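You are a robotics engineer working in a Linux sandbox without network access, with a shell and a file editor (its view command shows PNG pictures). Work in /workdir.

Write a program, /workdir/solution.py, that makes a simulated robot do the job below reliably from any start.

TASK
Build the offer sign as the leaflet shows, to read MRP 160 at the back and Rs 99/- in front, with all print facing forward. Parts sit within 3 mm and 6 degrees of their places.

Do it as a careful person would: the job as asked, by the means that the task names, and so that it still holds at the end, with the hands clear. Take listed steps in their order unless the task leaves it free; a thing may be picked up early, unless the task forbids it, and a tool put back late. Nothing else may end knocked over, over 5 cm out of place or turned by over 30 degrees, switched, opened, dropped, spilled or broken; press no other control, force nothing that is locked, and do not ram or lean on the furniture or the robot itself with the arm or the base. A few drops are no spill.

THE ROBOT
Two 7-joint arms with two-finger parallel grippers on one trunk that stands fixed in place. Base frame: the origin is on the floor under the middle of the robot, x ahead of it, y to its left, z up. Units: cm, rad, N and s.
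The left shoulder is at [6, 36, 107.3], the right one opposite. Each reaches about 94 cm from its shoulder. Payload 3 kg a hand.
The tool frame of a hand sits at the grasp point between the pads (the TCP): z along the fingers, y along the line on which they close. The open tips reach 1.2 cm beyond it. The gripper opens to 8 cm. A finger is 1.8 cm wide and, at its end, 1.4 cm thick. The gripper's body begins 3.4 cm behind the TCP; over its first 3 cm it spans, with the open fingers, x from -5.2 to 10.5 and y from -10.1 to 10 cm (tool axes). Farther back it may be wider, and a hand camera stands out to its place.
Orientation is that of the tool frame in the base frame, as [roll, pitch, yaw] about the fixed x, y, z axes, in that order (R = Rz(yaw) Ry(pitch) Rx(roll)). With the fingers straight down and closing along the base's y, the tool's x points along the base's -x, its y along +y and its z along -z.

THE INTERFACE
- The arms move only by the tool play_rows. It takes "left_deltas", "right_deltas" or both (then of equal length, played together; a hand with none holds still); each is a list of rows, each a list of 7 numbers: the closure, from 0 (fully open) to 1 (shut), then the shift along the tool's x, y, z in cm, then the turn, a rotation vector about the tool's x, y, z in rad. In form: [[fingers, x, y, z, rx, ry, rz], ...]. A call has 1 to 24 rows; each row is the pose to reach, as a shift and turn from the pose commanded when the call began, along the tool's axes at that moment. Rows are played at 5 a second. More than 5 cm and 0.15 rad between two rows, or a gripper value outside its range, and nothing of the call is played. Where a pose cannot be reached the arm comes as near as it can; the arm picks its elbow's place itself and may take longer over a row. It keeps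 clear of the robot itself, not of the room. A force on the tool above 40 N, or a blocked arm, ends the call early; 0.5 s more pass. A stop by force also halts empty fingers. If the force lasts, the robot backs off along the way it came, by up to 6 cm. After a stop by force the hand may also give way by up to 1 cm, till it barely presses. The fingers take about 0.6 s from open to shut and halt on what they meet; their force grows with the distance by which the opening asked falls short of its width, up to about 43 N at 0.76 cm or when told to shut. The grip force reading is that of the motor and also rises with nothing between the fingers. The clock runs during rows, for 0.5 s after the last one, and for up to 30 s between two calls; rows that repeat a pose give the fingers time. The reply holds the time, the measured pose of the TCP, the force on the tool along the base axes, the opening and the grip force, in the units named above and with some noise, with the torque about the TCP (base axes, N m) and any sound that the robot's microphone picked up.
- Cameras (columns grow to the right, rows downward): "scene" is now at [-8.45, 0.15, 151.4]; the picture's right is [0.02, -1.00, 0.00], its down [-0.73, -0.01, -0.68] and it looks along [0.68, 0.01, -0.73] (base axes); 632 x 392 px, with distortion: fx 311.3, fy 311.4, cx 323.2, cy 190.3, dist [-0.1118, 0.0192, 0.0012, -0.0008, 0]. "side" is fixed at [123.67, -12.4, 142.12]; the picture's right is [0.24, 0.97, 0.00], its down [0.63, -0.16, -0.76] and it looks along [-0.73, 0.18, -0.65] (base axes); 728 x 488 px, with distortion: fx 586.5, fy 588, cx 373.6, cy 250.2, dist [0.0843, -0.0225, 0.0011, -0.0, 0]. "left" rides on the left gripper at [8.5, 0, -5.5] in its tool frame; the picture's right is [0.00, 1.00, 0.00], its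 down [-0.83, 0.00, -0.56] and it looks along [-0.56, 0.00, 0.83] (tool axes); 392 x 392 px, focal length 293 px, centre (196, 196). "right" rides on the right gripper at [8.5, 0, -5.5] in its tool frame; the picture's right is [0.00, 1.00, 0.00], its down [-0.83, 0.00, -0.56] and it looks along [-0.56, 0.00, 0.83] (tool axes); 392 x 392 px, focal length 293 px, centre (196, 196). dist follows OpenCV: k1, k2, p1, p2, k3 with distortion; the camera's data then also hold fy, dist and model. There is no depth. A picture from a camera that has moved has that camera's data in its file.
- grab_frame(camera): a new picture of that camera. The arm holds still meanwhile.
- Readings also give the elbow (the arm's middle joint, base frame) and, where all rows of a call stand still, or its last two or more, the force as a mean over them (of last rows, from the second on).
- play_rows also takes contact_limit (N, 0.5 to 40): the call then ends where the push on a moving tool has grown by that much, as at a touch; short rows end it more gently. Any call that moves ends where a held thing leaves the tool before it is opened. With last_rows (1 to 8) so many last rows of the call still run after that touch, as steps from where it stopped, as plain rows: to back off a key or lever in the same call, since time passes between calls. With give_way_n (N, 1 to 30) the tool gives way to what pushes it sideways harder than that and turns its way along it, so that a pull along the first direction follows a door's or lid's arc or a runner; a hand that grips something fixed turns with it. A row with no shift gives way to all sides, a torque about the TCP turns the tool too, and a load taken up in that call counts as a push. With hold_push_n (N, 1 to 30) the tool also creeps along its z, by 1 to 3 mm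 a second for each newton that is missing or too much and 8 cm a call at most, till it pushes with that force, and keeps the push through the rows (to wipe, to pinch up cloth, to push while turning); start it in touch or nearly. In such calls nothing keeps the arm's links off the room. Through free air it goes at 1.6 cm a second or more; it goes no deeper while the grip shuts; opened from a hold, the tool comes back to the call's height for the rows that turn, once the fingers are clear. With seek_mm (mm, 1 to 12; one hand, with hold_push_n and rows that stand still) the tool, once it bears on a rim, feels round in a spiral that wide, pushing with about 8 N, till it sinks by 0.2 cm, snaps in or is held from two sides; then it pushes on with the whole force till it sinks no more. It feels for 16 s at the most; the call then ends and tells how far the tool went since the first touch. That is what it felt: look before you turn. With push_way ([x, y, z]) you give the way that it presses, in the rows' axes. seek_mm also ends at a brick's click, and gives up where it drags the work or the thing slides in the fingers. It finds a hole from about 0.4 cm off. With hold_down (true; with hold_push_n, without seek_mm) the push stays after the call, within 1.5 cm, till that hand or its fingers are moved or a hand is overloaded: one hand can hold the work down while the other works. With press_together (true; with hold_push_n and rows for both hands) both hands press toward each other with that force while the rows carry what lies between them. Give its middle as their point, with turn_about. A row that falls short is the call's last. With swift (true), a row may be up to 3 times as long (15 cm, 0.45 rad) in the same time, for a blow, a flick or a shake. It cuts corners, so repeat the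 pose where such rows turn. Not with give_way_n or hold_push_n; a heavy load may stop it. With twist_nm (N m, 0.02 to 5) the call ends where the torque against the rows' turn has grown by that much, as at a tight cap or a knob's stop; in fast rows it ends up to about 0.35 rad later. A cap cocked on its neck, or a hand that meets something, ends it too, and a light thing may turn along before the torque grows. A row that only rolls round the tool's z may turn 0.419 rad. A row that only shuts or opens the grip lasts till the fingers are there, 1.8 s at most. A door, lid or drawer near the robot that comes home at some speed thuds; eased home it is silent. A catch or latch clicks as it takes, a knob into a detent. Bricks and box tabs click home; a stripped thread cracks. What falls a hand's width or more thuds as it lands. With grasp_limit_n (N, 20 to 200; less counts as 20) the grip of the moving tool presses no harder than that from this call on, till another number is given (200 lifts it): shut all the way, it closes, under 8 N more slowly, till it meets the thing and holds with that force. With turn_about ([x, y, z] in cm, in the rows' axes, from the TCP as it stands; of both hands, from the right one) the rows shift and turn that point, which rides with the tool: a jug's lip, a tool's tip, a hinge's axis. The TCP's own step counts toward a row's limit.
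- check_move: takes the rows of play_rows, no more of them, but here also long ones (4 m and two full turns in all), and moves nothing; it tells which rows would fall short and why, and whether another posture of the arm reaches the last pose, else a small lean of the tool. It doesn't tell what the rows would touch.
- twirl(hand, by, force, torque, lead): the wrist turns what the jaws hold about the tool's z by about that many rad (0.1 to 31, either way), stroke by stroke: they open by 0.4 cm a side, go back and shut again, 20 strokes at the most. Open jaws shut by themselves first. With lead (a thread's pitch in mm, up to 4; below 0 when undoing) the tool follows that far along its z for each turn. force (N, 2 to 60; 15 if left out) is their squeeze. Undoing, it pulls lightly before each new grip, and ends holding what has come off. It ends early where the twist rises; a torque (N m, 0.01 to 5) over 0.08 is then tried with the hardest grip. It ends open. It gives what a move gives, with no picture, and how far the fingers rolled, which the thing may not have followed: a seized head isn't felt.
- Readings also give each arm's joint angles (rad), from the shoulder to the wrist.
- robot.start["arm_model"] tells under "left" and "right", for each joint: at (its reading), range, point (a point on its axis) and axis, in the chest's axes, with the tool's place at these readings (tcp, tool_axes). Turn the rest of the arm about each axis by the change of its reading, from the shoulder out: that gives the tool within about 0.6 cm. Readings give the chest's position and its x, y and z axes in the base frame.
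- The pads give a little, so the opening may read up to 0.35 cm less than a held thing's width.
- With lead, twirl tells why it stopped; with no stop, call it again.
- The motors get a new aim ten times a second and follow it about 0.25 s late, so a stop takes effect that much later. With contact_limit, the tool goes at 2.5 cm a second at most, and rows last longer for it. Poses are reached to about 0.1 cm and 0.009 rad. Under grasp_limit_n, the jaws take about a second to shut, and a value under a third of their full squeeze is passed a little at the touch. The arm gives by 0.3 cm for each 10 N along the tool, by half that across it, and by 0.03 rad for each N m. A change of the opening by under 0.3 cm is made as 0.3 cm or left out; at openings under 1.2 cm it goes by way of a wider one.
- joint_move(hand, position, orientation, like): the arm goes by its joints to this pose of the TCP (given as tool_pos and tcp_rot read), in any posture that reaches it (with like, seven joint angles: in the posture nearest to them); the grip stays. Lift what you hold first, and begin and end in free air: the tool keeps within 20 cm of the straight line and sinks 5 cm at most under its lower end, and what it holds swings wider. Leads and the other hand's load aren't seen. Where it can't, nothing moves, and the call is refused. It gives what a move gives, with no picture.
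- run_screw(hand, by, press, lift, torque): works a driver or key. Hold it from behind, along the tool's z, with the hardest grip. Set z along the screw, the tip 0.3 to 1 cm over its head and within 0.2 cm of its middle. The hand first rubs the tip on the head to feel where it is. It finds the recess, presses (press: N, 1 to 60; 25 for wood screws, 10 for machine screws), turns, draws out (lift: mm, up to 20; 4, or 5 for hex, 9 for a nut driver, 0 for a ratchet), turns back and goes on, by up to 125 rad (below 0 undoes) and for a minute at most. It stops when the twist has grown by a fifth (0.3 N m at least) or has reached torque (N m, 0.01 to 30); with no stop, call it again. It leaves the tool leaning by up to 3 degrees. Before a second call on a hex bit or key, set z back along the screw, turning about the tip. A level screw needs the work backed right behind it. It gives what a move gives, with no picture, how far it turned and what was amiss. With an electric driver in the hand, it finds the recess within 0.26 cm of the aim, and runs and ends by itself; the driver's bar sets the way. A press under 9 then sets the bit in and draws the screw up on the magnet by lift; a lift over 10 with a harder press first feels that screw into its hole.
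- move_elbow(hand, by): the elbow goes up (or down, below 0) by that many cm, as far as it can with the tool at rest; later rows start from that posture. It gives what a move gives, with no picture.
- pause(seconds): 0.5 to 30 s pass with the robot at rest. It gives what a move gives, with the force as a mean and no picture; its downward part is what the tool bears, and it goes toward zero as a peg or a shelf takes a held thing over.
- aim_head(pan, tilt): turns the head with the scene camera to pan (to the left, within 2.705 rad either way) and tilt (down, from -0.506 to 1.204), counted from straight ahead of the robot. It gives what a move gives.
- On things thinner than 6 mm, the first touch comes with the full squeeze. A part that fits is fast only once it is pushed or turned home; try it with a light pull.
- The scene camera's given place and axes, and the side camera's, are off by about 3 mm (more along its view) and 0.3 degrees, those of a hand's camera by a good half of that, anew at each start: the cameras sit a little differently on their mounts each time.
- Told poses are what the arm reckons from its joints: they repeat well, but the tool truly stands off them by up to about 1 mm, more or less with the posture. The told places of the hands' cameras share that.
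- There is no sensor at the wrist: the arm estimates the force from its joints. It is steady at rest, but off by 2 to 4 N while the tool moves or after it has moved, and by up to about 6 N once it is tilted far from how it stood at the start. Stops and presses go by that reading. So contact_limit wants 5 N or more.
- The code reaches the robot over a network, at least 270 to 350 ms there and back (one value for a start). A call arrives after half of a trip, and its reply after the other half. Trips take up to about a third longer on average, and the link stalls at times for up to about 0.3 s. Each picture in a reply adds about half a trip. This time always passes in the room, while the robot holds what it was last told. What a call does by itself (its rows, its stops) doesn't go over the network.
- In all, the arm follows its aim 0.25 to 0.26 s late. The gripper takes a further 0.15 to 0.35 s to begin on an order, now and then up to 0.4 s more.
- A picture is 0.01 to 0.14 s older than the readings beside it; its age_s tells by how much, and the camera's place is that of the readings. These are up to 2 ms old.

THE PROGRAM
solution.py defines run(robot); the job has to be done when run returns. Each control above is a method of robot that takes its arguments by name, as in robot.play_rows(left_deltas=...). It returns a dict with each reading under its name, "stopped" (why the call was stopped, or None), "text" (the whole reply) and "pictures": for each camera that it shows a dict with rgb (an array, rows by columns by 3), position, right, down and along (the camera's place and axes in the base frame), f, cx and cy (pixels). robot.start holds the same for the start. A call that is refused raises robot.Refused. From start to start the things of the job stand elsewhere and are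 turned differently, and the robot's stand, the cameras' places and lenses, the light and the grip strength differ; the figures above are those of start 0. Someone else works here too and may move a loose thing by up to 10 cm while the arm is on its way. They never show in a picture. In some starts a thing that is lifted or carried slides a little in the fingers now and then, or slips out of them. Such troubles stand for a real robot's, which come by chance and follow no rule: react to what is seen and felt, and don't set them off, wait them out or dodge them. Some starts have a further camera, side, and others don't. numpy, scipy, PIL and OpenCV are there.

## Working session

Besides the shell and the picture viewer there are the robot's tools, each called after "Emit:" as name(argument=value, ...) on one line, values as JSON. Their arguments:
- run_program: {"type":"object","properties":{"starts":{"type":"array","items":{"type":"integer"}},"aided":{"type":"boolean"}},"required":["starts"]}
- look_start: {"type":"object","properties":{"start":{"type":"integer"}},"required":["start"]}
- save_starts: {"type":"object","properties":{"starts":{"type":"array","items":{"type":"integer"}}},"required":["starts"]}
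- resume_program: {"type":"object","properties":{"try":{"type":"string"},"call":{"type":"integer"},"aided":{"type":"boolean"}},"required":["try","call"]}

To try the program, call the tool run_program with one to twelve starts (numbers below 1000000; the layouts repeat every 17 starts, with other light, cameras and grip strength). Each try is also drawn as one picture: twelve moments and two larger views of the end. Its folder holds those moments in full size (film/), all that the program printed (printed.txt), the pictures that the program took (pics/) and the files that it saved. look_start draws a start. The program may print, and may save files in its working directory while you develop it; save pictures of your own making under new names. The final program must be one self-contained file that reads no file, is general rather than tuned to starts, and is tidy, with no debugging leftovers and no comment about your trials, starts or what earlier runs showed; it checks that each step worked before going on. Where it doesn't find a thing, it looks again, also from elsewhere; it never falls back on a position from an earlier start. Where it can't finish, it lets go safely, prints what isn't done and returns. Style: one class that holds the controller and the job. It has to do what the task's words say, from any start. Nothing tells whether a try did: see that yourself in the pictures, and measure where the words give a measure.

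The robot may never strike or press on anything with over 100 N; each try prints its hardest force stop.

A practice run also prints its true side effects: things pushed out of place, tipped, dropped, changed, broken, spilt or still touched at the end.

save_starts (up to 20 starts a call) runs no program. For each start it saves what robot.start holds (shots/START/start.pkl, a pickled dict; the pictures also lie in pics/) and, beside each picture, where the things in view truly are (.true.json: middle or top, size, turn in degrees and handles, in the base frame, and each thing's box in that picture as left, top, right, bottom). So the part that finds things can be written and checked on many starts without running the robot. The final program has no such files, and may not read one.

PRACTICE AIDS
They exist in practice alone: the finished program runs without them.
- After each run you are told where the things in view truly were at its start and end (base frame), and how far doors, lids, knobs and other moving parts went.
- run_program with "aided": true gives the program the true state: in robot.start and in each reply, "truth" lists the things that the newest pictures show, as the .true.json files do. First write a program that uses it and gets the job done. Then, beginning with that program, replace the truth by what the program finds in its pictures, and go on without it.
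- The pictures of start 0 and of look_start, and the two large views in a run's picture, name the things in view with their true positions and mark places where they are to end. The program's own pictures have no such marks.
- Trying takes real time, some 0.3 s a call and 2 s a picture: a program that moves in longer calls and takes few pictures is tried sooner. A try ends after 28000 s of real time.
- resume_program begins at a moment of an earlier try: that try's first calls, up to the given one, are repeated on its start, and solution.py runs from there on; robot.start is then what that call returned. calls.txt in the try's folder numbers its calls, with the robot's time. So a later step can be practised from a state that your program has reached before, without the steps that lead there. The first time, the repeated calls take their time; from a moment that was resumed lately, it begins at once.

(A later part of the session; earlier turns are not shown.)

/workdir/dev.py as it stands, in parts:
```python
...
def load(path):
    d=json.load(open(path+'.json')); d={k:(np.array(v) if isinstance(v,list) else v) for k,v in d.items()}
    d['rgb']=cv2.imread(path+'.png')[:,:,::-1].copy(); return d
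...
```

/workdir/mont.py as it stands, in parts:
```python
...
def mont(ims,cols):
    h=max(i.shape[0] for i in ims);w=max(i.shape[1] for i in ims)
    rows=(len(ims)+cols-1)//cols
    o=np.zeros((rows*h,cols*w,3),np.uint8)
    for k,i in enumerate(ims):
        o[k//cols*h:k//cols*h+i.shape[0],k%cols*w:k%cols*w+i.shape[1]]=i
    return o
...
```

View /workdir/v/a.png

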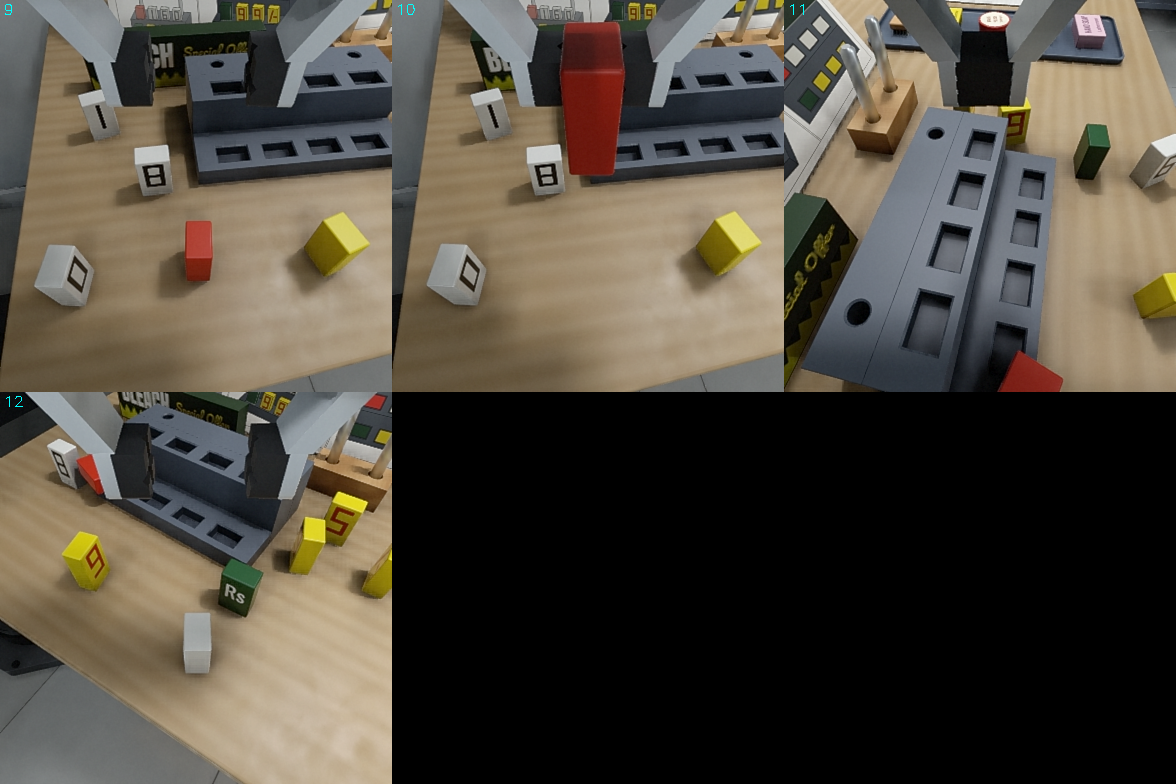

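```bash
cd /workdir && ls -la && cat src/a_geom.py && cat kin.py kin2.py
```

```text
total 72
drwxr-xr-x  9 agent agent 4096 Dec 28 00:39 .
drwxr-xr-x 22 root  root  4096 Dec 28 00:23 ..
drwxr-xr-x  2 agent agent 4096 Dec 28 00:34 __pycache__
-rw-r--r--  1 agent agent 1026 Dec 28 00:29 dev.py
-rw-r--r--  1 agent agent 2767 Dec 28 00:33 kin.py
-rw-r--r--  1 agent agent 2270 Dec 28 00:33 kin2.py
-rw-r--r--  1 agent agent  699 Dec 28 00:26 mont.py
drwxr-xr-x  2 agent agent 4096 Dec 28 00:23 pics
drwxr-xr-x 24 agent agent 4096 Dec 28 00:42 runs
-rw-r--r--  1 agent agent  607 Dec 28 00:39 sheet.py
drwxr-xr-x 19 agent agent 4096 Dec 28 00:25 shots
-rw-r--r--  1 agent agent  461 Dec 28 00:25 show.py
-rw-r--r--  1 agent agent 3838 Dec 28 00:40 solution.py
drwxr-xr-x  2 agent agent 4096 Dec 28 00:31 src
drwxr-xr-x  3 agent agent 4096 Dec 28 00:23 start0
-rw-r--r--  1 agent agent  243 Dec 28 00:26 up.py
drwxr-xr-x  2 agent agent 4096 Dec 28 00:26 v
import itertools
from types import SimpleNamespace

import cv2
import numpy as np
from scipy import ndimage
from scipy.spatial.transform import Rotation

HANDS = ("left", "right")
UP = np.array([0.0, 0.0, 1.0])


def frame(position=(0.0, 0.0, 0.0), turn=(0.0, 0.0, 0.0)):
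    """Homogeneous pose from a position and a rotation vector."""
    pose = np.eye(4)
    pose[:3, :3] = cv2.Rodrigues(np.asarray(turn, float))[0]
    pose[:3, 3] = position
    return pose


def upright(x, y, z, yaw):
    return frame((x, y, z), (0.0, 0.0, yaw))


def inverse(pose):
    result = np.eye(4)
    result[:3, :3] = pose[:3, :3].T
    result[:3, 3] = -pose[:3, :3].T @ pose[:3, 3]
    return result


def carry(pose, points):
    return np.asarray(points, float) @ pose[:3, :3].T + pose[:3, 3]


def shifted(pose, shift):
    result = pose.copy()
    result[:3, 3] += shift
    return result


def turn_of(matrix):
    return Rotation.from_matrix(matrix[..., :3, :3]).as_rotvec()


def yaw_of(pose):
    return float(np.arctan2(pose[1, 0], pose[0, 0]))


def length(vector):
    return np.linalg.norm(vector, axis=-1)


def unit(vector):
    return vector / np.maximum(length(vector), 1e-9)[..., None]


def apart(first, second):
    """Distance and angle between two poses."""
    return float(length(first[:3, 3] - second[:3, 3])), float(length(turn_of(inverse(first) @ second)))


def blend(first, second, share):
    step = inverse(first) @ second
    return first @ frame(step[:3, 3] * share, turn_of(step) * share)


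def span(low, high):
    """Box between two corners, as (pose, half sizes)."""
    low, high = np.asarray(low, float), np.asarray(high, float)
    return frame((low + high) / 2), np.abs(high - low) / 2


def box_gaps(poses_a, halves_a, poses_b, halves_b):
    """Lower bound of the distance between pairs of boxes, by separating axes; below 0 they overlap."""
    turn = np.einsum("nki,nkj->nij", poses_a[:, :3, :3], poses_b[:, :3, :3])
    offset = np.einsum("nki,nk->ni", poses_a[:, :3, :3], poses_b[:, :3, 3] - poses_a[:, :3, 3])
    size = np.abs(turn)
    along_a = np.abs(offset) - halves_a - np.einsum("nij,nj->ni", size, halves_b)
    along_b = np.abs(np.einsum("ni,nij->nj", offset, turn)) - halves_b - np.einsum("nij,ni->nj", size, halves_a)
    one, two = [1, 2, 0], [2, 0, 1]
    crossed = (np.abs(offset[:, two, None] * turn[:, one] - offset[:, one, None] * turn[:, two])
               - halves_a[:, one, None] * size[:, two] - halves_a[:, two, None] * size[:, one]
               - halves_b[:, None, one] * size[:, :, two] - halves_b[:, None, two] * size[:, :, one])
    sine = np.sqrt(np.maximum(1 - turn ** 2, 0))
    crossed = np.where(sine > 0.05, crossed / np.maximum(sine, 0.05), -np.inf)
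    return np.maximum(np.maximum(along_a.max(1), along_b.max(1)), crossed.max((1, 2)))
exec(open('/workdir/src/a_geom.py').read())
class K:
    def __init__(s,robot):
        s.robot=robot; s.state=robot.start; s.model=robot.start['arm_model']
        s.chest=np.array(robot.start['chest position'])
        s.aim={h:s.tool(h) for h in HANDS}; s.closure={h:0.0 for h in HANDS}
    def tool(s,h):
        T=frame(s.state[h+'_tool_pos']); T[:3,:3]=Rotation.from_euler('xyz',s.state[h+'_tcp_rot']).as_matrix(); return T
    def q(s,h): return np.array(s.state[h+'_joint angles'])
    def fk(s,h,q):
        m=s.model[h]; q=np.atleast_2d(q); n=len(q)
        R=np.tile(np.eye(3),(n,1,1)); t=np.tile(s.chest,(n,1)); P=[];A=[]
        for i in range(7):
            a=unit(np.array(m['axis'][i])); p=np.array(m['point'][i])
            P.append(R@p+t); A.append(R@a)
            R=R@Rotation.from_rotvec(np.outer(q[:,i]-m['at'][i],a)).as_matrix(); t=P[-1]-R@p
        T=np.tile(np.eye(4),(n,1,1)); T[:,:3,:3]=R@Rotation.from_matrix(np.array(m['tool_axes']).T).as_matrix(); T[:,:3,3]=R@np.array(m['tcp'])+t
        return T,np.stack(P,1),np.stack(A,1)
    def call(s,name,**kw):
        r=getattr(s.robot,name)(**kw)
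        if 't' in r: s.state=r
        s.truth=r.get('truth')
        extra=[l for l in r['text'].split('\n') if l.split(':')[0] not in s.robot.start and 'joints allow' not in l and 'mean force' not in l]
        if extra: print('   >>',name,extra)
        return r
    def go(s,h,T,g=None,step=4.5,rep=0,quiet=False,**kw):
        if g is not None: s.closure[h]=g
        D=inverse(s.aim[h])@T; d=D[:3,3]; rv=turn_of(D)
        n=int(max(1,np.ceil(length(d)/step),np.ceil(length(rv)/0.14)))
        rows=[[float(x) for x in [s.closure[h],*(d*k/n),*(rv*k/n)]] for k in list(range(1,n+1))+[n]*rep]
        r=s.call('play_rows',**{h+'_deltas':rows},**kw)
        s.aim[h]=T.copy(); M=s.tool(h); e=apart(T,M)
        if r['stopped'] or e[0]>0.6 or e[1]>0.03: s.aim[h]=M
        F,P,A=s.fk(h,s.q(h))
        if not quiet: print(h,'t',r['t'],'to',T[:3,3].round(2),'err',(M[:3,3]-T[:3,3]).round(2),turn_of(M@inverse(T)).round(3),'F',r[h+'_wrist_force'],'op',r[h+'_opening'],r[h+'_grasp_force'],'q',s.q(h).round(2),'fk',np.round(apart(F[0],M),2),'w',length(P[0,4]-P[0,0]).round(1))
        return r
    def jm(s,h,T,like=None):
        kw={} if like is None else {'like':[float(x) for x in like]}
        r=s.call('joint_move',hand=h,position=[float(x) for x in T[:3,3]],orientation=[float(x) for x in Rotation.from_matrix(T[:3,:3]).as_euler('xyz')],**kw)
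        s.aim[h]=T.copy(); print('jm',h,r['t'],np.round(apart(T,s.tool(h)),3),s.q(h).round(2)); return r
    def thing(s,name,k=0):
        return [t for t in s.truth if t['name']==name][k]
def down(p,yaw,pitch=0.0):
    return frame(p,(0,0,yaw))@frame(turn=(np.pi,0,0))@frame(turn=(0,pitch,0))
from kin import *
class K2(K):
    def ik(s,h,T):
        m=s.model[h]; T=np.asarray(T).reshape(-1,4,4); n=len(T)
        d=T[:,:3,3]-s.chest-m['point'][0]
        q=np.tile([0,0.3,0,2.0,0,0.9,0.0],(n,1)); q[:,0]=m['axis'][0][2]*np.arctan2(d[:,1],d[:,0])
        F,P,A=s.fk(h,q)
        q[:,6]=np.arctan2(np.einsum('ni,ni->n',np.cross(F[:,:3,0],T[:,:3,0]),A[:,6]),np.einsum('ni,ni->n',F[:,:3,0],T[:,:3,0]))
        free=[0,1,3,4,5,6]
        for it in range(20):
            F,P,A=s.fk(h,q)
            e=np.concatenate([(T[:,:3,3]-F[:,:3,3])/30,turn_of(T[:,:3,:3]@F[:,:3,:3].transpose(0,2,1))],1)
            J=np.concatenate([np.cross(A,F[:,None,:3,3]-P)/30,A],2)[:,free]
            dq=np.linalg.solve(J@J.transpose(0,2,1)+1e-3*np.eye(6),J@e[:,:,None])[...,0]
            q[:,free]+=dq/np.maximum(1,np.abs(dq).max(1,keepdims=True)/0.4)
            q[:,3]=np.maximum(q[:,3],0.55)
        lo,hi=np.array(m['range']).T; mid=(lo[6]+hi[6])/2
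        q[:,6]=(q[:,6]-mid+np.pi)%(2*np.pi)+mid-np.pi
        return q,(length(e)<0.003)&(q>lo+0.1).all(1)&(q<hi-0.1).all(1)
    def travel(s,h,T,g=None):
        if g is not None: s.closure[h]=g
        q,ok=s.ik(h,[s.aim[h],T])
        if not ok[1]: print('UNREACHABLE',h,T[:3,3],q[1].round(2)); return False
        q[0,6]+=2*np.pi*np.round((s.q(h)[6]-q[0,6])/(2*np.pi))
        for n in range(1,80):
            F=s.fk(h,q[0]+np.outer(np.arange(n+1)/n,q[1]-q[0]))[0]
            if max(max(a/4.5,b/0.14) for a,b in (apart(F[i],F[i+1]) for i in range(n)))<1: break
        F=list(F[1:-1])+[T]
        while F:
            part,F=F[:24],F[24:]
            rows=[[float(x) for x in [s.closure[h],*D[:3,3],*turn_of(D)]] for D in (inverse(s.aim[h])@P for P in part)]
            ang=np.array([length(np.array(r[4:])) for r in rows])
            if ang.max()>2.6: j=int(np.argmax(ang>2.6)); F=part[j:]+F; part=part[:j]; rows=rows[:j]
            r=s.call('play_rows',**{h+'_deltas':rows}); s.aim[h]=part[-1].copy()
            M=s.tool(h); e=apart(M,s.aim[h])
            if r['stopped'] or e[0]>0.6 or e[1]>0.03: s.aim[h]=M; print('SHORT',e); return False
        print(h,'t',r['t'],'trav',T[:3,3].round(2),'err',(M[:3,3]-T[:3,3]).round(2),turn_of(M@inverse(T)).round(3),'q',s.q(h).round(2),'ik',q[1].round(2))
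        return True
```

```bash
cd /workdir && cat solution.py && cat dev.py sheet.py mont.py up.py && ls runs shots shots/0 shots/0/pics
```

```text
import sys,pickle; sys.path.insert(0,'/workdir')
from kin2 import *
np.set_printoptions(suppress=True,linewidth=200)
def run(robot):
    sys.stdout=open('log.txt','w')
    k=K2(robot); d=np.radians; pi=np.pi; log=[]
    def snap(cam):
        r=robot.grab_frame(camera=cam); p=dict(r['pictures'][cam]); p['camera']=cam; p['truth']=r['truth']; p['state']={a:b for a,b in k.state.items() if a not in('pictures','truth','text')}; log.append(p)
    park={'left':down((30,36,118),pi),'right':down((30,-38,112),pi)}
    for h in HANDS:
        k.go(h,shifted(k.aim[h],(0,0,max(1,112-k.aim[h][2,3]))),quiet=True); k.travel(h,park[h],g=0.0)
    k.call('aim_head',pan=0.12,tilt=0.85); snap('scene')
    def view(h,x,y,az,el,z=110):
        T=down((0,0,0),d(az+180),d(el-55.8)); T[:3,3]=np.array([x,y,z])-T[:3,:3]@[8.5,0,-5.5]
        if k.travel(h,T): snap(h)
    view('right',36,-6,0,65); view('right',46,-20,90,65); view('right',72,-18,90,65); view('right',78,-8,180,65)
    k.travel('right',park['right'])
    view('left',56,10,0,65,112); view('left',46,24,-90,65,112); view('left',76,24,-90,65,112); view('left',80,14,180,65,112)
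    k.travel('left',park['left'])
    R='right'
    def pose(t): return upright(*t['centre'],d(t['yaw']))
    world={}
    for p in log:
        for t in p['truth']: world[(t['name'],round(t['centre'][0]/2),round(t['centre'][1]/2))]=t
    world=list(world.values())
    def now(t):
        c=[u for u in k.truth if u['name']==t['name']]
        return min(c,key=lambda u:length(np.array(u['centre'])-t['centre'])) if c else t
    def rel(tag,t):
        u=now(t); D=inverse(k.tool(R))@pose(u); print('REL',tag,u['name'],u['centre'],u['yaw'],u['tilt'],'in tool',D[:3,3].round(2),'open',k.state['right_opening'],k.state['right_grasp_force']); return u
    def free(t):
        T=pose(t); y=d(t['yaw']); y=y if np.cos(y-pi-0.6)>0 else y+pi
        G=down((*t['centre'][:2],78.0),y)
        if not k.ik(R,[G,shifted(G,(0,0,14))])[1].all() or t['centre'][1]>8: return None
        for u in world:
            if u['name']==t['name'] and length(np.array(u['centre'])-t['centre'])<2 or 'leaflet' in u['name']: continue
            for lo,hi in(((-1.1,-4.3,-3.4),(1.1,4.3,1.2)),((-5.2,-10.1,-12),(10.7,10.1,-3.4))):
                P,H=span(lo,hi)
                if box_gaps((G@P)[None],H[None],pose(u)[None],np.array(u['size'])[None]/2)[0]<0.4: return None
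        return G
    done=[]
    for t in world:
        if 'block' not in t['name'] or 'eight' in t['name'] or 'five' in t['name'] or t['name'] in done or len(done)>=3: continue
        G=free(t)
        if G is None: continue
        done.append(t['name'])
        k.travel(R,shifted(G,(0,0,13)),g=0.6); snap(R); k.call('pause',seconds=0.5); u=rel('hover',t)
        if length(np.array(u['centre'])-t['centre'])>0.3: print('MOVED at hover',t,u); continue
        k.go(R,shifted(G,(0,0,5)),step=2.5,quiet=True); u=rel('near',t)
        if length(np.array(u['centre'])-t['centre'])>0.3: print('MOVED near',t,u); k.go(R,shifted(G,(0,0,13))); continue
        k.go(R,G,step=2.5,quiet=True); u=rel('down',t)
        if length(np.array(u['centre'])-t['centre'])>0.3: print('MOVED down',t,u); k.go(R,shifted(G,(0,0,13))); continue
        k.go(R,G,g=1.0,rep=1,quiet=True); rel('shut',t)
        k.go(R,shifted(G,(0,0,13)),step=2.5,quiet=True); rel('lift',t); snap(R)
        b=[w for w in world if w['name']=='sign base'][0]
        k.travel(R,down((*b['centre'][:2],91),pi)); snap(R); k.call('pause',seconds=0.5); rel('carry',{**t,'centre':k.tool(R)[:3,3]})
        k.travel(R,shifted(G,(0,0,13))); rel('back',t)
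        k.go(R,shifted(G,(0,0,1.5)),step=2.5,quiet=True); k.go(R,G,step=0.5,contact_limit=8,quiet=True); k.go(R,k.aim[R],g=0.6,rep=1,quiet=True); k.go(R,shifted(G,(0,0,13)),step=2.5,quiet=True); rel('left',t)
    pickle.dump(log,open('views.pkl','wb'))
import json,cv2,numpy as np
from scipy.spatial.transform import Rotation as Rot
def load(path):
    d=json.load(open(path+'.json')); d={k:(np.array(v) if isinstance(v,list) else v) for k,v in d.items()}
    d['rgb']=cv2.imread(path+'.png')[:,:,::-1].copy(); return d
def proj(c,P):
    q=(np.asarray(P)-c['position'])@np.stack([c['right'],c['down'],c['along']],1)
    x,y=q[...,0]/q[...,2],q[...,1]/q[...,2]
    if 'dist' in c:
        k1,k2,p1,p2,k3=c['dist'];r=x*x+y*y;s=1+k1*r+k2*r*r+k3*r**3
        x,y=x*s+2*p1*x*y+p2*(r+2*x*x),y*s+p1*(r+2*y*y)+2*p2*x*y
    return np.stack([c['f']*x+c['cx'],c.get('fy',c['f'])*y+c['cy']],-1)
def rect(c,o,u,v,ru,rv,k):
    a=np.arange(ru[0],ru[1],1/k);b=np.arange(rv[1],rv[0],-1/k)
    P=np.array(o)+a[None,:,None]*np.array(u)+b[:,None,None]*np.array(v)
    m=proj(c,P).astype(np.float32)-0.5
    return cv2.remap(c['rgb'],m[...,0],m[...,1],cv2.INTER_CUBIC)
def gam(im,g=0.55): return (255*(im/255.)**g).astype(np.uint8)
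def save(p,im): cv2.imwrite(p,np.ascontiguousarray(im[:,:,::-1]))
import sys,pickle
from dev import *
from mont import mont
L=pickle.load(open(sys.argv[1]+'/views.pkl','rb'))
idx=[int(a) for a in sys.argv[3:]] or range(len(L))
ims=[]
for i in idx:
    p=L[i]; im=p['rgb'][::-1,::-1] if p['camera'] in('left','right') else p['rgb']
    k=float(sys.argv[2]); im=cv2.resize(gam(im,0.8),None,fx=k,fy=k,interpolation=cv2.INTER_CUBIC)
    if p['camera']=='scene': im=im[:,int(100*k):int(492*k)].copy()
    cv2.putText(im,str(i),(3,14),0,0.5,(0,255,255),1); ims.append(im)
save('v/a.png',mont(ims,max(1,min(len(ims),int(1600/ims[0].shape[1]),int(np.ceil(np.sqrt(len(ims))))+1))))
import sys,cv2,numpy as np
def mont(ims,cols):
    h=max(i.shape[0] for i in ims);w=max(i.shape[1] for i in ims)
    rows=(len(ims)+cols-1)//cols
    o=np.zeros((rows*h,cols*w,3),np.uint8)
    for k,i in enumerate(ims):
        o[k//cols*h:k//cols*h+i.shape[0],k%cols*w:k%cols*w+i.shape[1]]=i
    return o
if __name__=='__main__':
    dst,cols,k=sys.argv[1],int(sys.argv[2]),float(sys.argv[3])
    ims=[]
    for f in sys.argv[4:]:
        i=cv2.imread(f)
        if i is None: continue
        i=cv2.resize(i,None,fx=k,fy=k,interpolation=cv2.INTER_CUBIC if k>1 else cv2.INTER_AREA)
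        cv2.putText(i,f[-34:],(3,12),0,0.4,(0,255,255),1)
        ims.append(i)
    cv2.imwrite(dst,mont(ims,cols))
import sys,cv2
src,dst,k=sys.argv[1],sys.argv[2],float(sys.argv[3])
im=cv2.imread(src)
if len(sys.argv)>4:
    x0,y0,x1,y1=map(int,sys.argv[4:8]); im=im[y0:y1,x0:x1]
cv2.imwrite(dst,cv2.resize(im,None,fx=k,fy=k,interpolation=cv2.INTER_CUBIC))
runs:
002_start1
003_start2
004_start2
005_start2
006_start2
007_start17
007_start18
008_start19
008_start20
008_start21
008_start22
008_start23
008_start24
008_start25
008_start26
009_start27
009_start28
009_start29
009_start30
009_start31
009_start32
009_start33

shots:
0
1
10
11
12
13
14
15
16
2
3
4
5
6
7
8
9

shots/0:
pics
start.pkl

shots/0/pics:
000_left.json
000_left.png
000_left.true.json
000_right.json
000_right.png
000_right.true.json
000_scene.json
000_scene.png
000_scene.true.json
000_side.json
000_side.png
000_side.true.json
```

```bash
cd /workdir && python3 sheet.py runs/008_start19 1.0 0 1 2 3 4 5 6 7 8 && python3 - <<'E'
import pickle,json
L=pickle.load(open('runs/008_start19/views.pkl','rb'))
for t in L[0]['truth']: print(t)
s=pickle.load(open('shots/0/start.pkl','rb'))
print(s.keys()); print(json.dumps(s['arm_model']))
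print(s['text'][:3000])
E
```

```text
{'name': 'sign base', 'centre': [63.6, 7.9, 76.9], 'size': [20.0, 11.8, 5.8], 'yaw': 1.0, 'tilt': 0, 'foot_top_z': [74.0, 79.8]}
{'name': 'red word block', 'centre': [84.2, 9.5, 76.3], 'size': [2.8, 1.8, 4.6], 'yaw': 166.0, 'tilt': 0, 'foot_top_z': [74.0, 78.6]}
{'name': 'white one block', 'centre': [62.5, -0.8, 76.3], 'size': [2.8, 1.8, 4.6], 'yaw': 178.0, 'tilt': 0, 'foot_top_z': [74.0, 78.6]}
{'name': 'white six block', 'centre': [73.4, -4.8, 76.3], 'size': [2.8, 1.8, 4.6], 'yaw': 122.0, 'tilt': 0, 'foot_top_z': [74.0, 78.6]}
{'name': 'white zero block', 'centre': [48.6, 8.2, 76.3], 'size': [2.8, 1.8, 4.6], 'yaw': -89.0, 'tilt': 0, 'foot_top_z': [74.0, 78.6]}
{'name': 'green word block', 'centre': [44.6, 16.7, 76.3], 'size': [2.8, 1.8, 4.6], 'yaw': -177.0, 'tilt': 0, 'foot_top_z': [74.0, 78.6]}
{'name': 'yellow nine block', 'centre': [65.3, -9.1, 76.3], 'size': [2.8, 1.8, 4.6], 'yaw': 151.0, 'tilt': 0, 'foot_top_z': [74.0, 78.6]}
{'name': 'yellow nine block', 'centre': [48.1, -2.7, 76.3], 'size': [2.8, 1.8, 4.6], 'yaw': 144.0, 'tilt': 0, 'foot_top_z': [74.0, 78.6]}
{'name': 'yellow stroke block', 'centre': [87.1, 20.6, 76.3], 'size': [2.8, 1.8, 4.6], 'yaw': 56.0, 'tilt': 0, 'foot_top_z': [74.0, 78.6]}
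{'name': 'sign post', 'centre': [76.8, 18.0, 79.3], 'size': [1.2, 1.2, 9.5], 'yaw': -89.0, 'tilt': 0, 'foot_top_z': [74.6, 84.1]}
{'name': 'sign post', 'centre': [81.6, 18.1, 79.3], 'size': [1.2, 1.2, 9.5], 'yaw': -89.0, 'tilt': 0, 'foot_top_z': [74.6, 84.1]}
{'name': 'sign header', 'centre': [60.3, 18.2, 77.1], 'size': [20.0, 2.4, 6.2], 'yaw': -2.0, 'tilt': 0, 'foot_top_z': [74.0, 80.2]}
dict_keys(['stopped', 'text', 't', 'left_tool_pos', 'left_tcp_rot', 'left_wrist_force', 'left_wrist_torque', 'left_opening', 'left_grasp_force', 'left_joint angles', 'left_elbow', 'right_tool_pos', 'right_tcp_rot', 'right_wrist_force', 'right_wrist_torque', 'right_opening', 'right_grasp_force', 'right_joint angles', 'right_elbow', 'chest position', 'chest axes', 'head pan, tilt', 'pictures', 'arm_model'])
{"left": {"at": [0.11362, -0.39497, 0.15184, 2.48465, 0.06667, 1.04859, 0.21852], "range": [[-2.86234, 2.86234], [-1.72788, 1.72788], [-2.86234, 2.86234], [0.10472, 3.03687], [-2.86234, 2.86234], [-0.57596, 3.12414], [-3.64774, 2.07694]], "point": [[6.0, 36.0, 0.0], [6.0, 36.0, 0.0], [-6.08, 37.38, 29.17], [1.26, 35.29, 32.3], [37.62, 26.57, 20.3], [37.62, 26.57, 20.3], [46.21, 24.65, 9.6]], "axis": [[0.0, 0.0, -1.0], [0.1135, 0.9935, 0.0], [0.3823, -0.0437, -0.923], [0.2508, 0.9663, 0.0582], [-0.8459, 0.1896, 0.4985], [0.2189, 0.9757, 0.0005], [-0.0004, -0.0004, 1.0]], "slides": [false, false, false, false, false, false, false], "tcp": [46.22, 24.65, -0.4], "tool_axes": [[-1.0, 0.0022, -0.0004], [0.0022, 1.0, 0.0004], [0.0004, 0.0004, -1.0]]}, "right": {"at": [0.1419, -0.02374, 0.11606, 2.08689, 0.00314, 1.07757, 0.25726], "range": [[-2.86234, 2.86234], [-1.72788, 1.72788], [-2.86234, 2.86234], [0.10472, 3.03687], [-2.86234, 2.86234], [-0.57596, 3.12414], [-3.64774, 2.07694]], "point":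 [[6.0, -36.0, 0.0], [6.0, -36.0, 0.0], [5.26, -36.11, 31.59], [13.23, -34.0, 31.79], [49.73, -24.4, 20.9], [49.73, -24.4, 20.9], [58.25, -22.17, 10.21]], "axis": [[0.0, 0.0, 1.0], [-0.1415, 0.9899, 0.0], [-0.0235, -0.0034, 0.9997], [-0.2551, 0.9669, -0.0027], [0.8524, 0.2235, -0.4728], [-0.2536, 0.9673, 0.0001], [0.0008, 0.0003, -1.0]], "slides": [false, false, false, false, false, false, false], "tcp": [58.26, -22.17, 0.21], "tool_axes": [[-1.0, 0.0007, -0.0008], [0.0007, 1.0, 0.0003], [0.0008, 0.0003, -1.0]]}}
t: 0.0
left_tool_pos: [46.23, 24.64, 106.9]
left_tcp_rot: [3.142, 0.0, 3.14]
left_wrist_force: [0.0, 0.0, 0.0]
left_wrist_torque: [0.0, 0.0, 0.0]
left_opening: 8.01
left_grasp_force: 0.0
left_joint angles: [0.113, -0.394, 0.152, 2.485, 0.066, 1.049, 0.218]
left_elbow: [1.31, 35.3, 139.6]
right_tool_pos: [58.25, -22.18, 107.51]
right_tcp_rot: [3.141, 0.0, 3.14]
right_wrist_force: [0.0, 0.0, 0.0]
right_wrist_torque: [0.0, 0.0, 0.0]
right_opening: 8.01
right_grasp_force: 0.0
right_joint angles: [0.141, -0.024, 0.115, 2.087, 0.003, 1.077, 0.257]
right_elbow: [13.2, -34.01, 139.1]
chest position: [0.01, -0.0, 107.31]
chest axes: [[1.0, -0.0002, 0.0], [0.0002, 1.0, 0.0], [0.0, 0.0, 1.0]]
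head pan, tilt: [0.017, 0.822]
```

View /workdir/v/a.png

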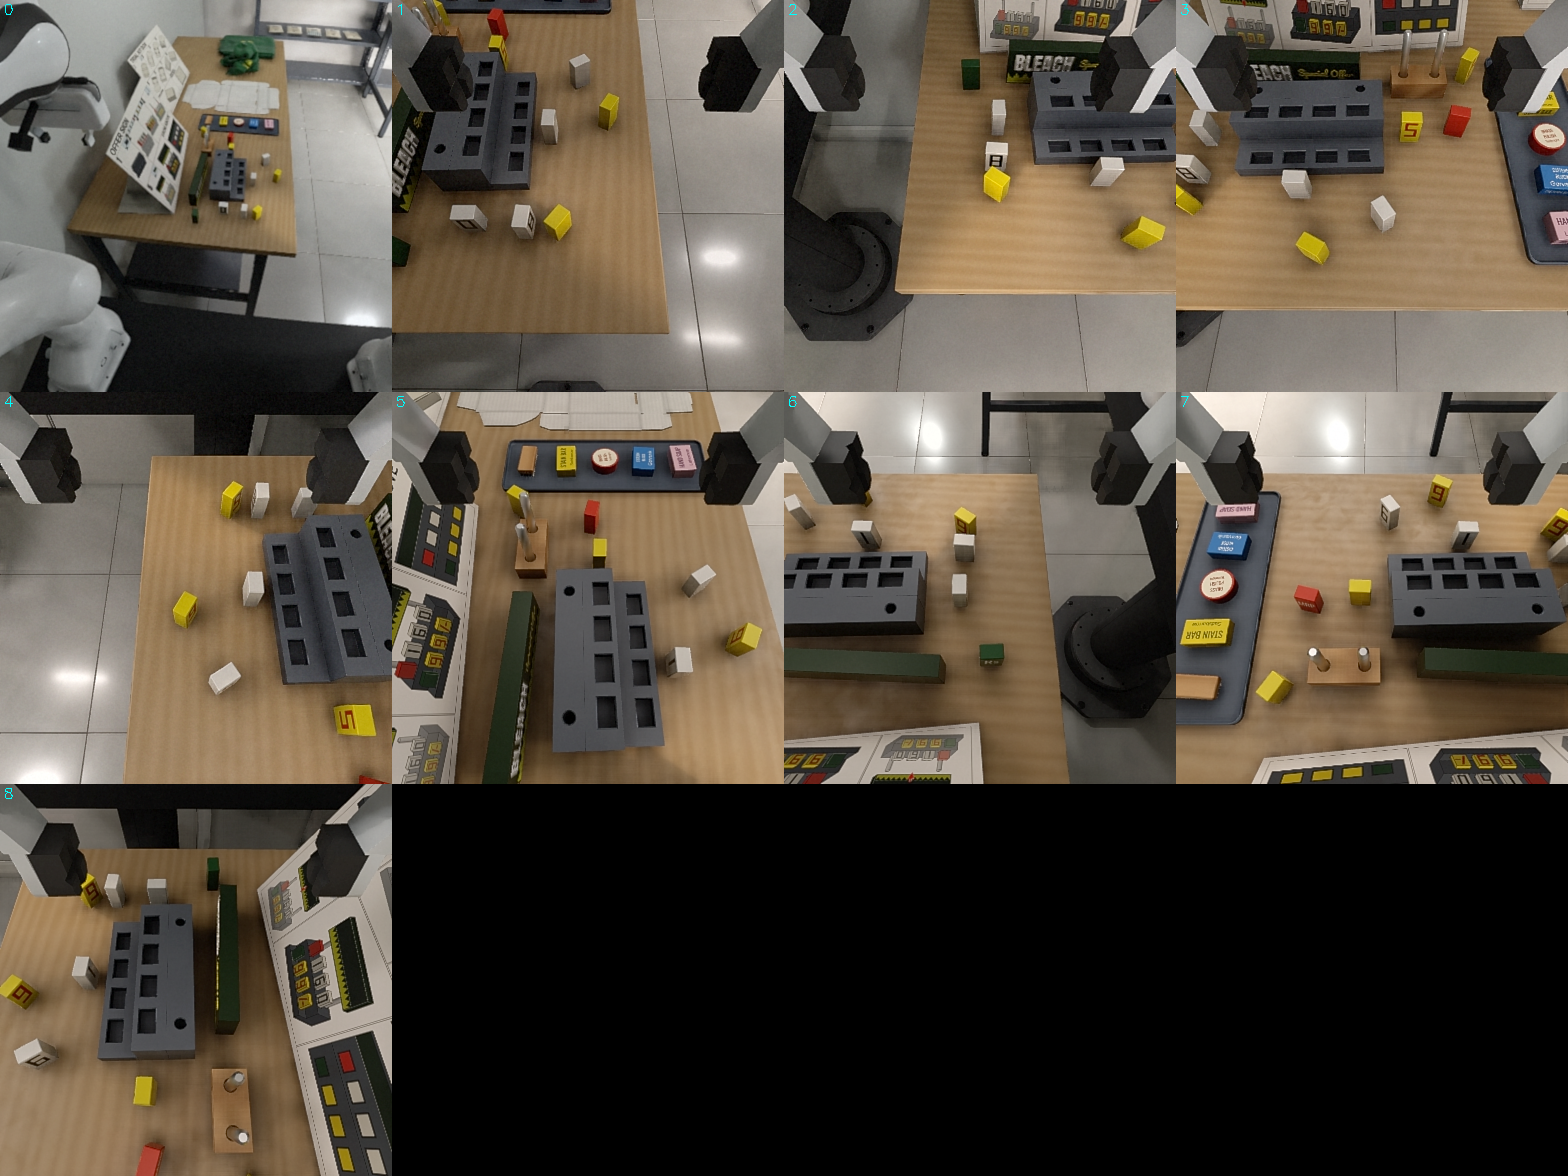

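```bash
cd /workdir && cat > worlds.py <<'E'
import pickle,json,glob,numpy as np
def runs():
    out={}
    for d in sorted(glob.glob('/workdir/runs/00[789]_start*')):
        out[int(d.split('start')[1])%17]=d
    return out
def world(i):
    W=[]
    srcs=[json.load(open(f)) for f in glob.glob(f'/workdir/shots/{i}/pics/*.true.json')]
    L=pickle.load(open(runs()[i]+'/views.pkl','rb'))
    srcs+=[p['truth'] for p in L[:9]]
    for s in srcs:
        if isinstance(s,dict): s=s.get('things',s)
        for t in s:
            if 'centre' not in t: continue
            if not any(u['name']==t['name'] and np.linalg.norm(np.array(u['centre'])-t['centre'])<2 for u in W): W.append(t)
    return W
if __name__=='__main__':
    Ws=[world(i) for i in range(17)]
    pickle.dump(Ws,open('/workdir/worlds.pkl','wb'))
    print([len(w) for w in Ws])
    print(sorted({t['name'] for w in Ws for t in w}))
E
python3 worlds.py && python3 - <<'E'
import pickle,numpy as np,cv2
from mont import mont
Ws=pickle.load(open('worlds.pkl','rb'))
ims=[]
k=4.6
for i,W in enumerate(Ws):
    im=np.full((int(80*k),int(72*k),3),235,np.uint8)
    def px(p): return np.stack([(48-p[...,1])*k,(102-p[...,0])*k],-1)
    for g in range(30,101,10): cv2.line(im,(0,int((102-g)*k)),(400,int((102-g)*k)),(210,210,210)); cv2.putText(im,str(g),(300,int((102-g)*k)),0,.35,(0,0,0))
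    for g in range(-20,41,10): cv2.line(im,(int((48-g)*k),0),(int((48-g)*k),400),(210,210,210)); cv2.putText(im,str(g),(int((48-g)*k),362),0,.35,(0,0,0))
    for t in W:
        n=t['name']; a=np.radians(t['yaw']); R=np.array([[np.cos(a),-np.sin(a)],[np.sin(a),np.cos(a)]]); h=np.array(t['size'][:2])/2
        P=np.array([[-1,-1],[1,-1],[1,1],[-1,1]])*h@R.T+t['centre'][:2]
        col=(0,0,255) if 'red' in n else (0,140,0) if 'green' in n else (0,190,220) if 'yellow' in n else (120,120,120) if 'white' in n else (120,60,0) if 'base' in n else (0,80,0) if 'header' in n else (200,0,200) if 'post' in n else (170,170,170)
        cv2.polylines(im,[px(P).astype(np.int32)],True,col,1,cv2.LINE_AA); 
        if 'block' in n or 'base' in n or 'header' in n: cv2.line(im,tuple(px(P[0]).astype(int)),tuple(px(P[1]).astype(int)),col,3)
        for w,s in (('one','1'),('six','6'),('zero','0'),('eight','8'),('nine','9'),('five','5'),('stroke','/')):
            if w in n: cv2.putText(im,s,tuple((px(np.array(t['centre'][:2]))+8).astype(int)),0,.4,(0,0,0))
    cv2.putText(im,str(i),(3,16),0,.6,(0,0,255),2); cv2.rectangle(im,(0,0),(im.shape[1]-1,im.shape[0]-1),(0,0,0))
    ims.append(im)
cv2.imwrite('v/a.png',mont(ims,6))
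E
```

```text
[18, 21, 19, 18, 19, 19, 21, 18, 20, 21, 19, 20, 21, 21, 19, 20, 18]
['cistern block', 'green word block', 'nail brush', 'polish tin', 'post holder', 'red word block', 'sign base', 'sign header', 'sign leaflet', 'sign post', 'soap', 'stain bar', 'white eight block', 'white one block', 'white six block', 'white zero block', 'yellow five block', 'yellow nine block', 'yellow stroke block']
```

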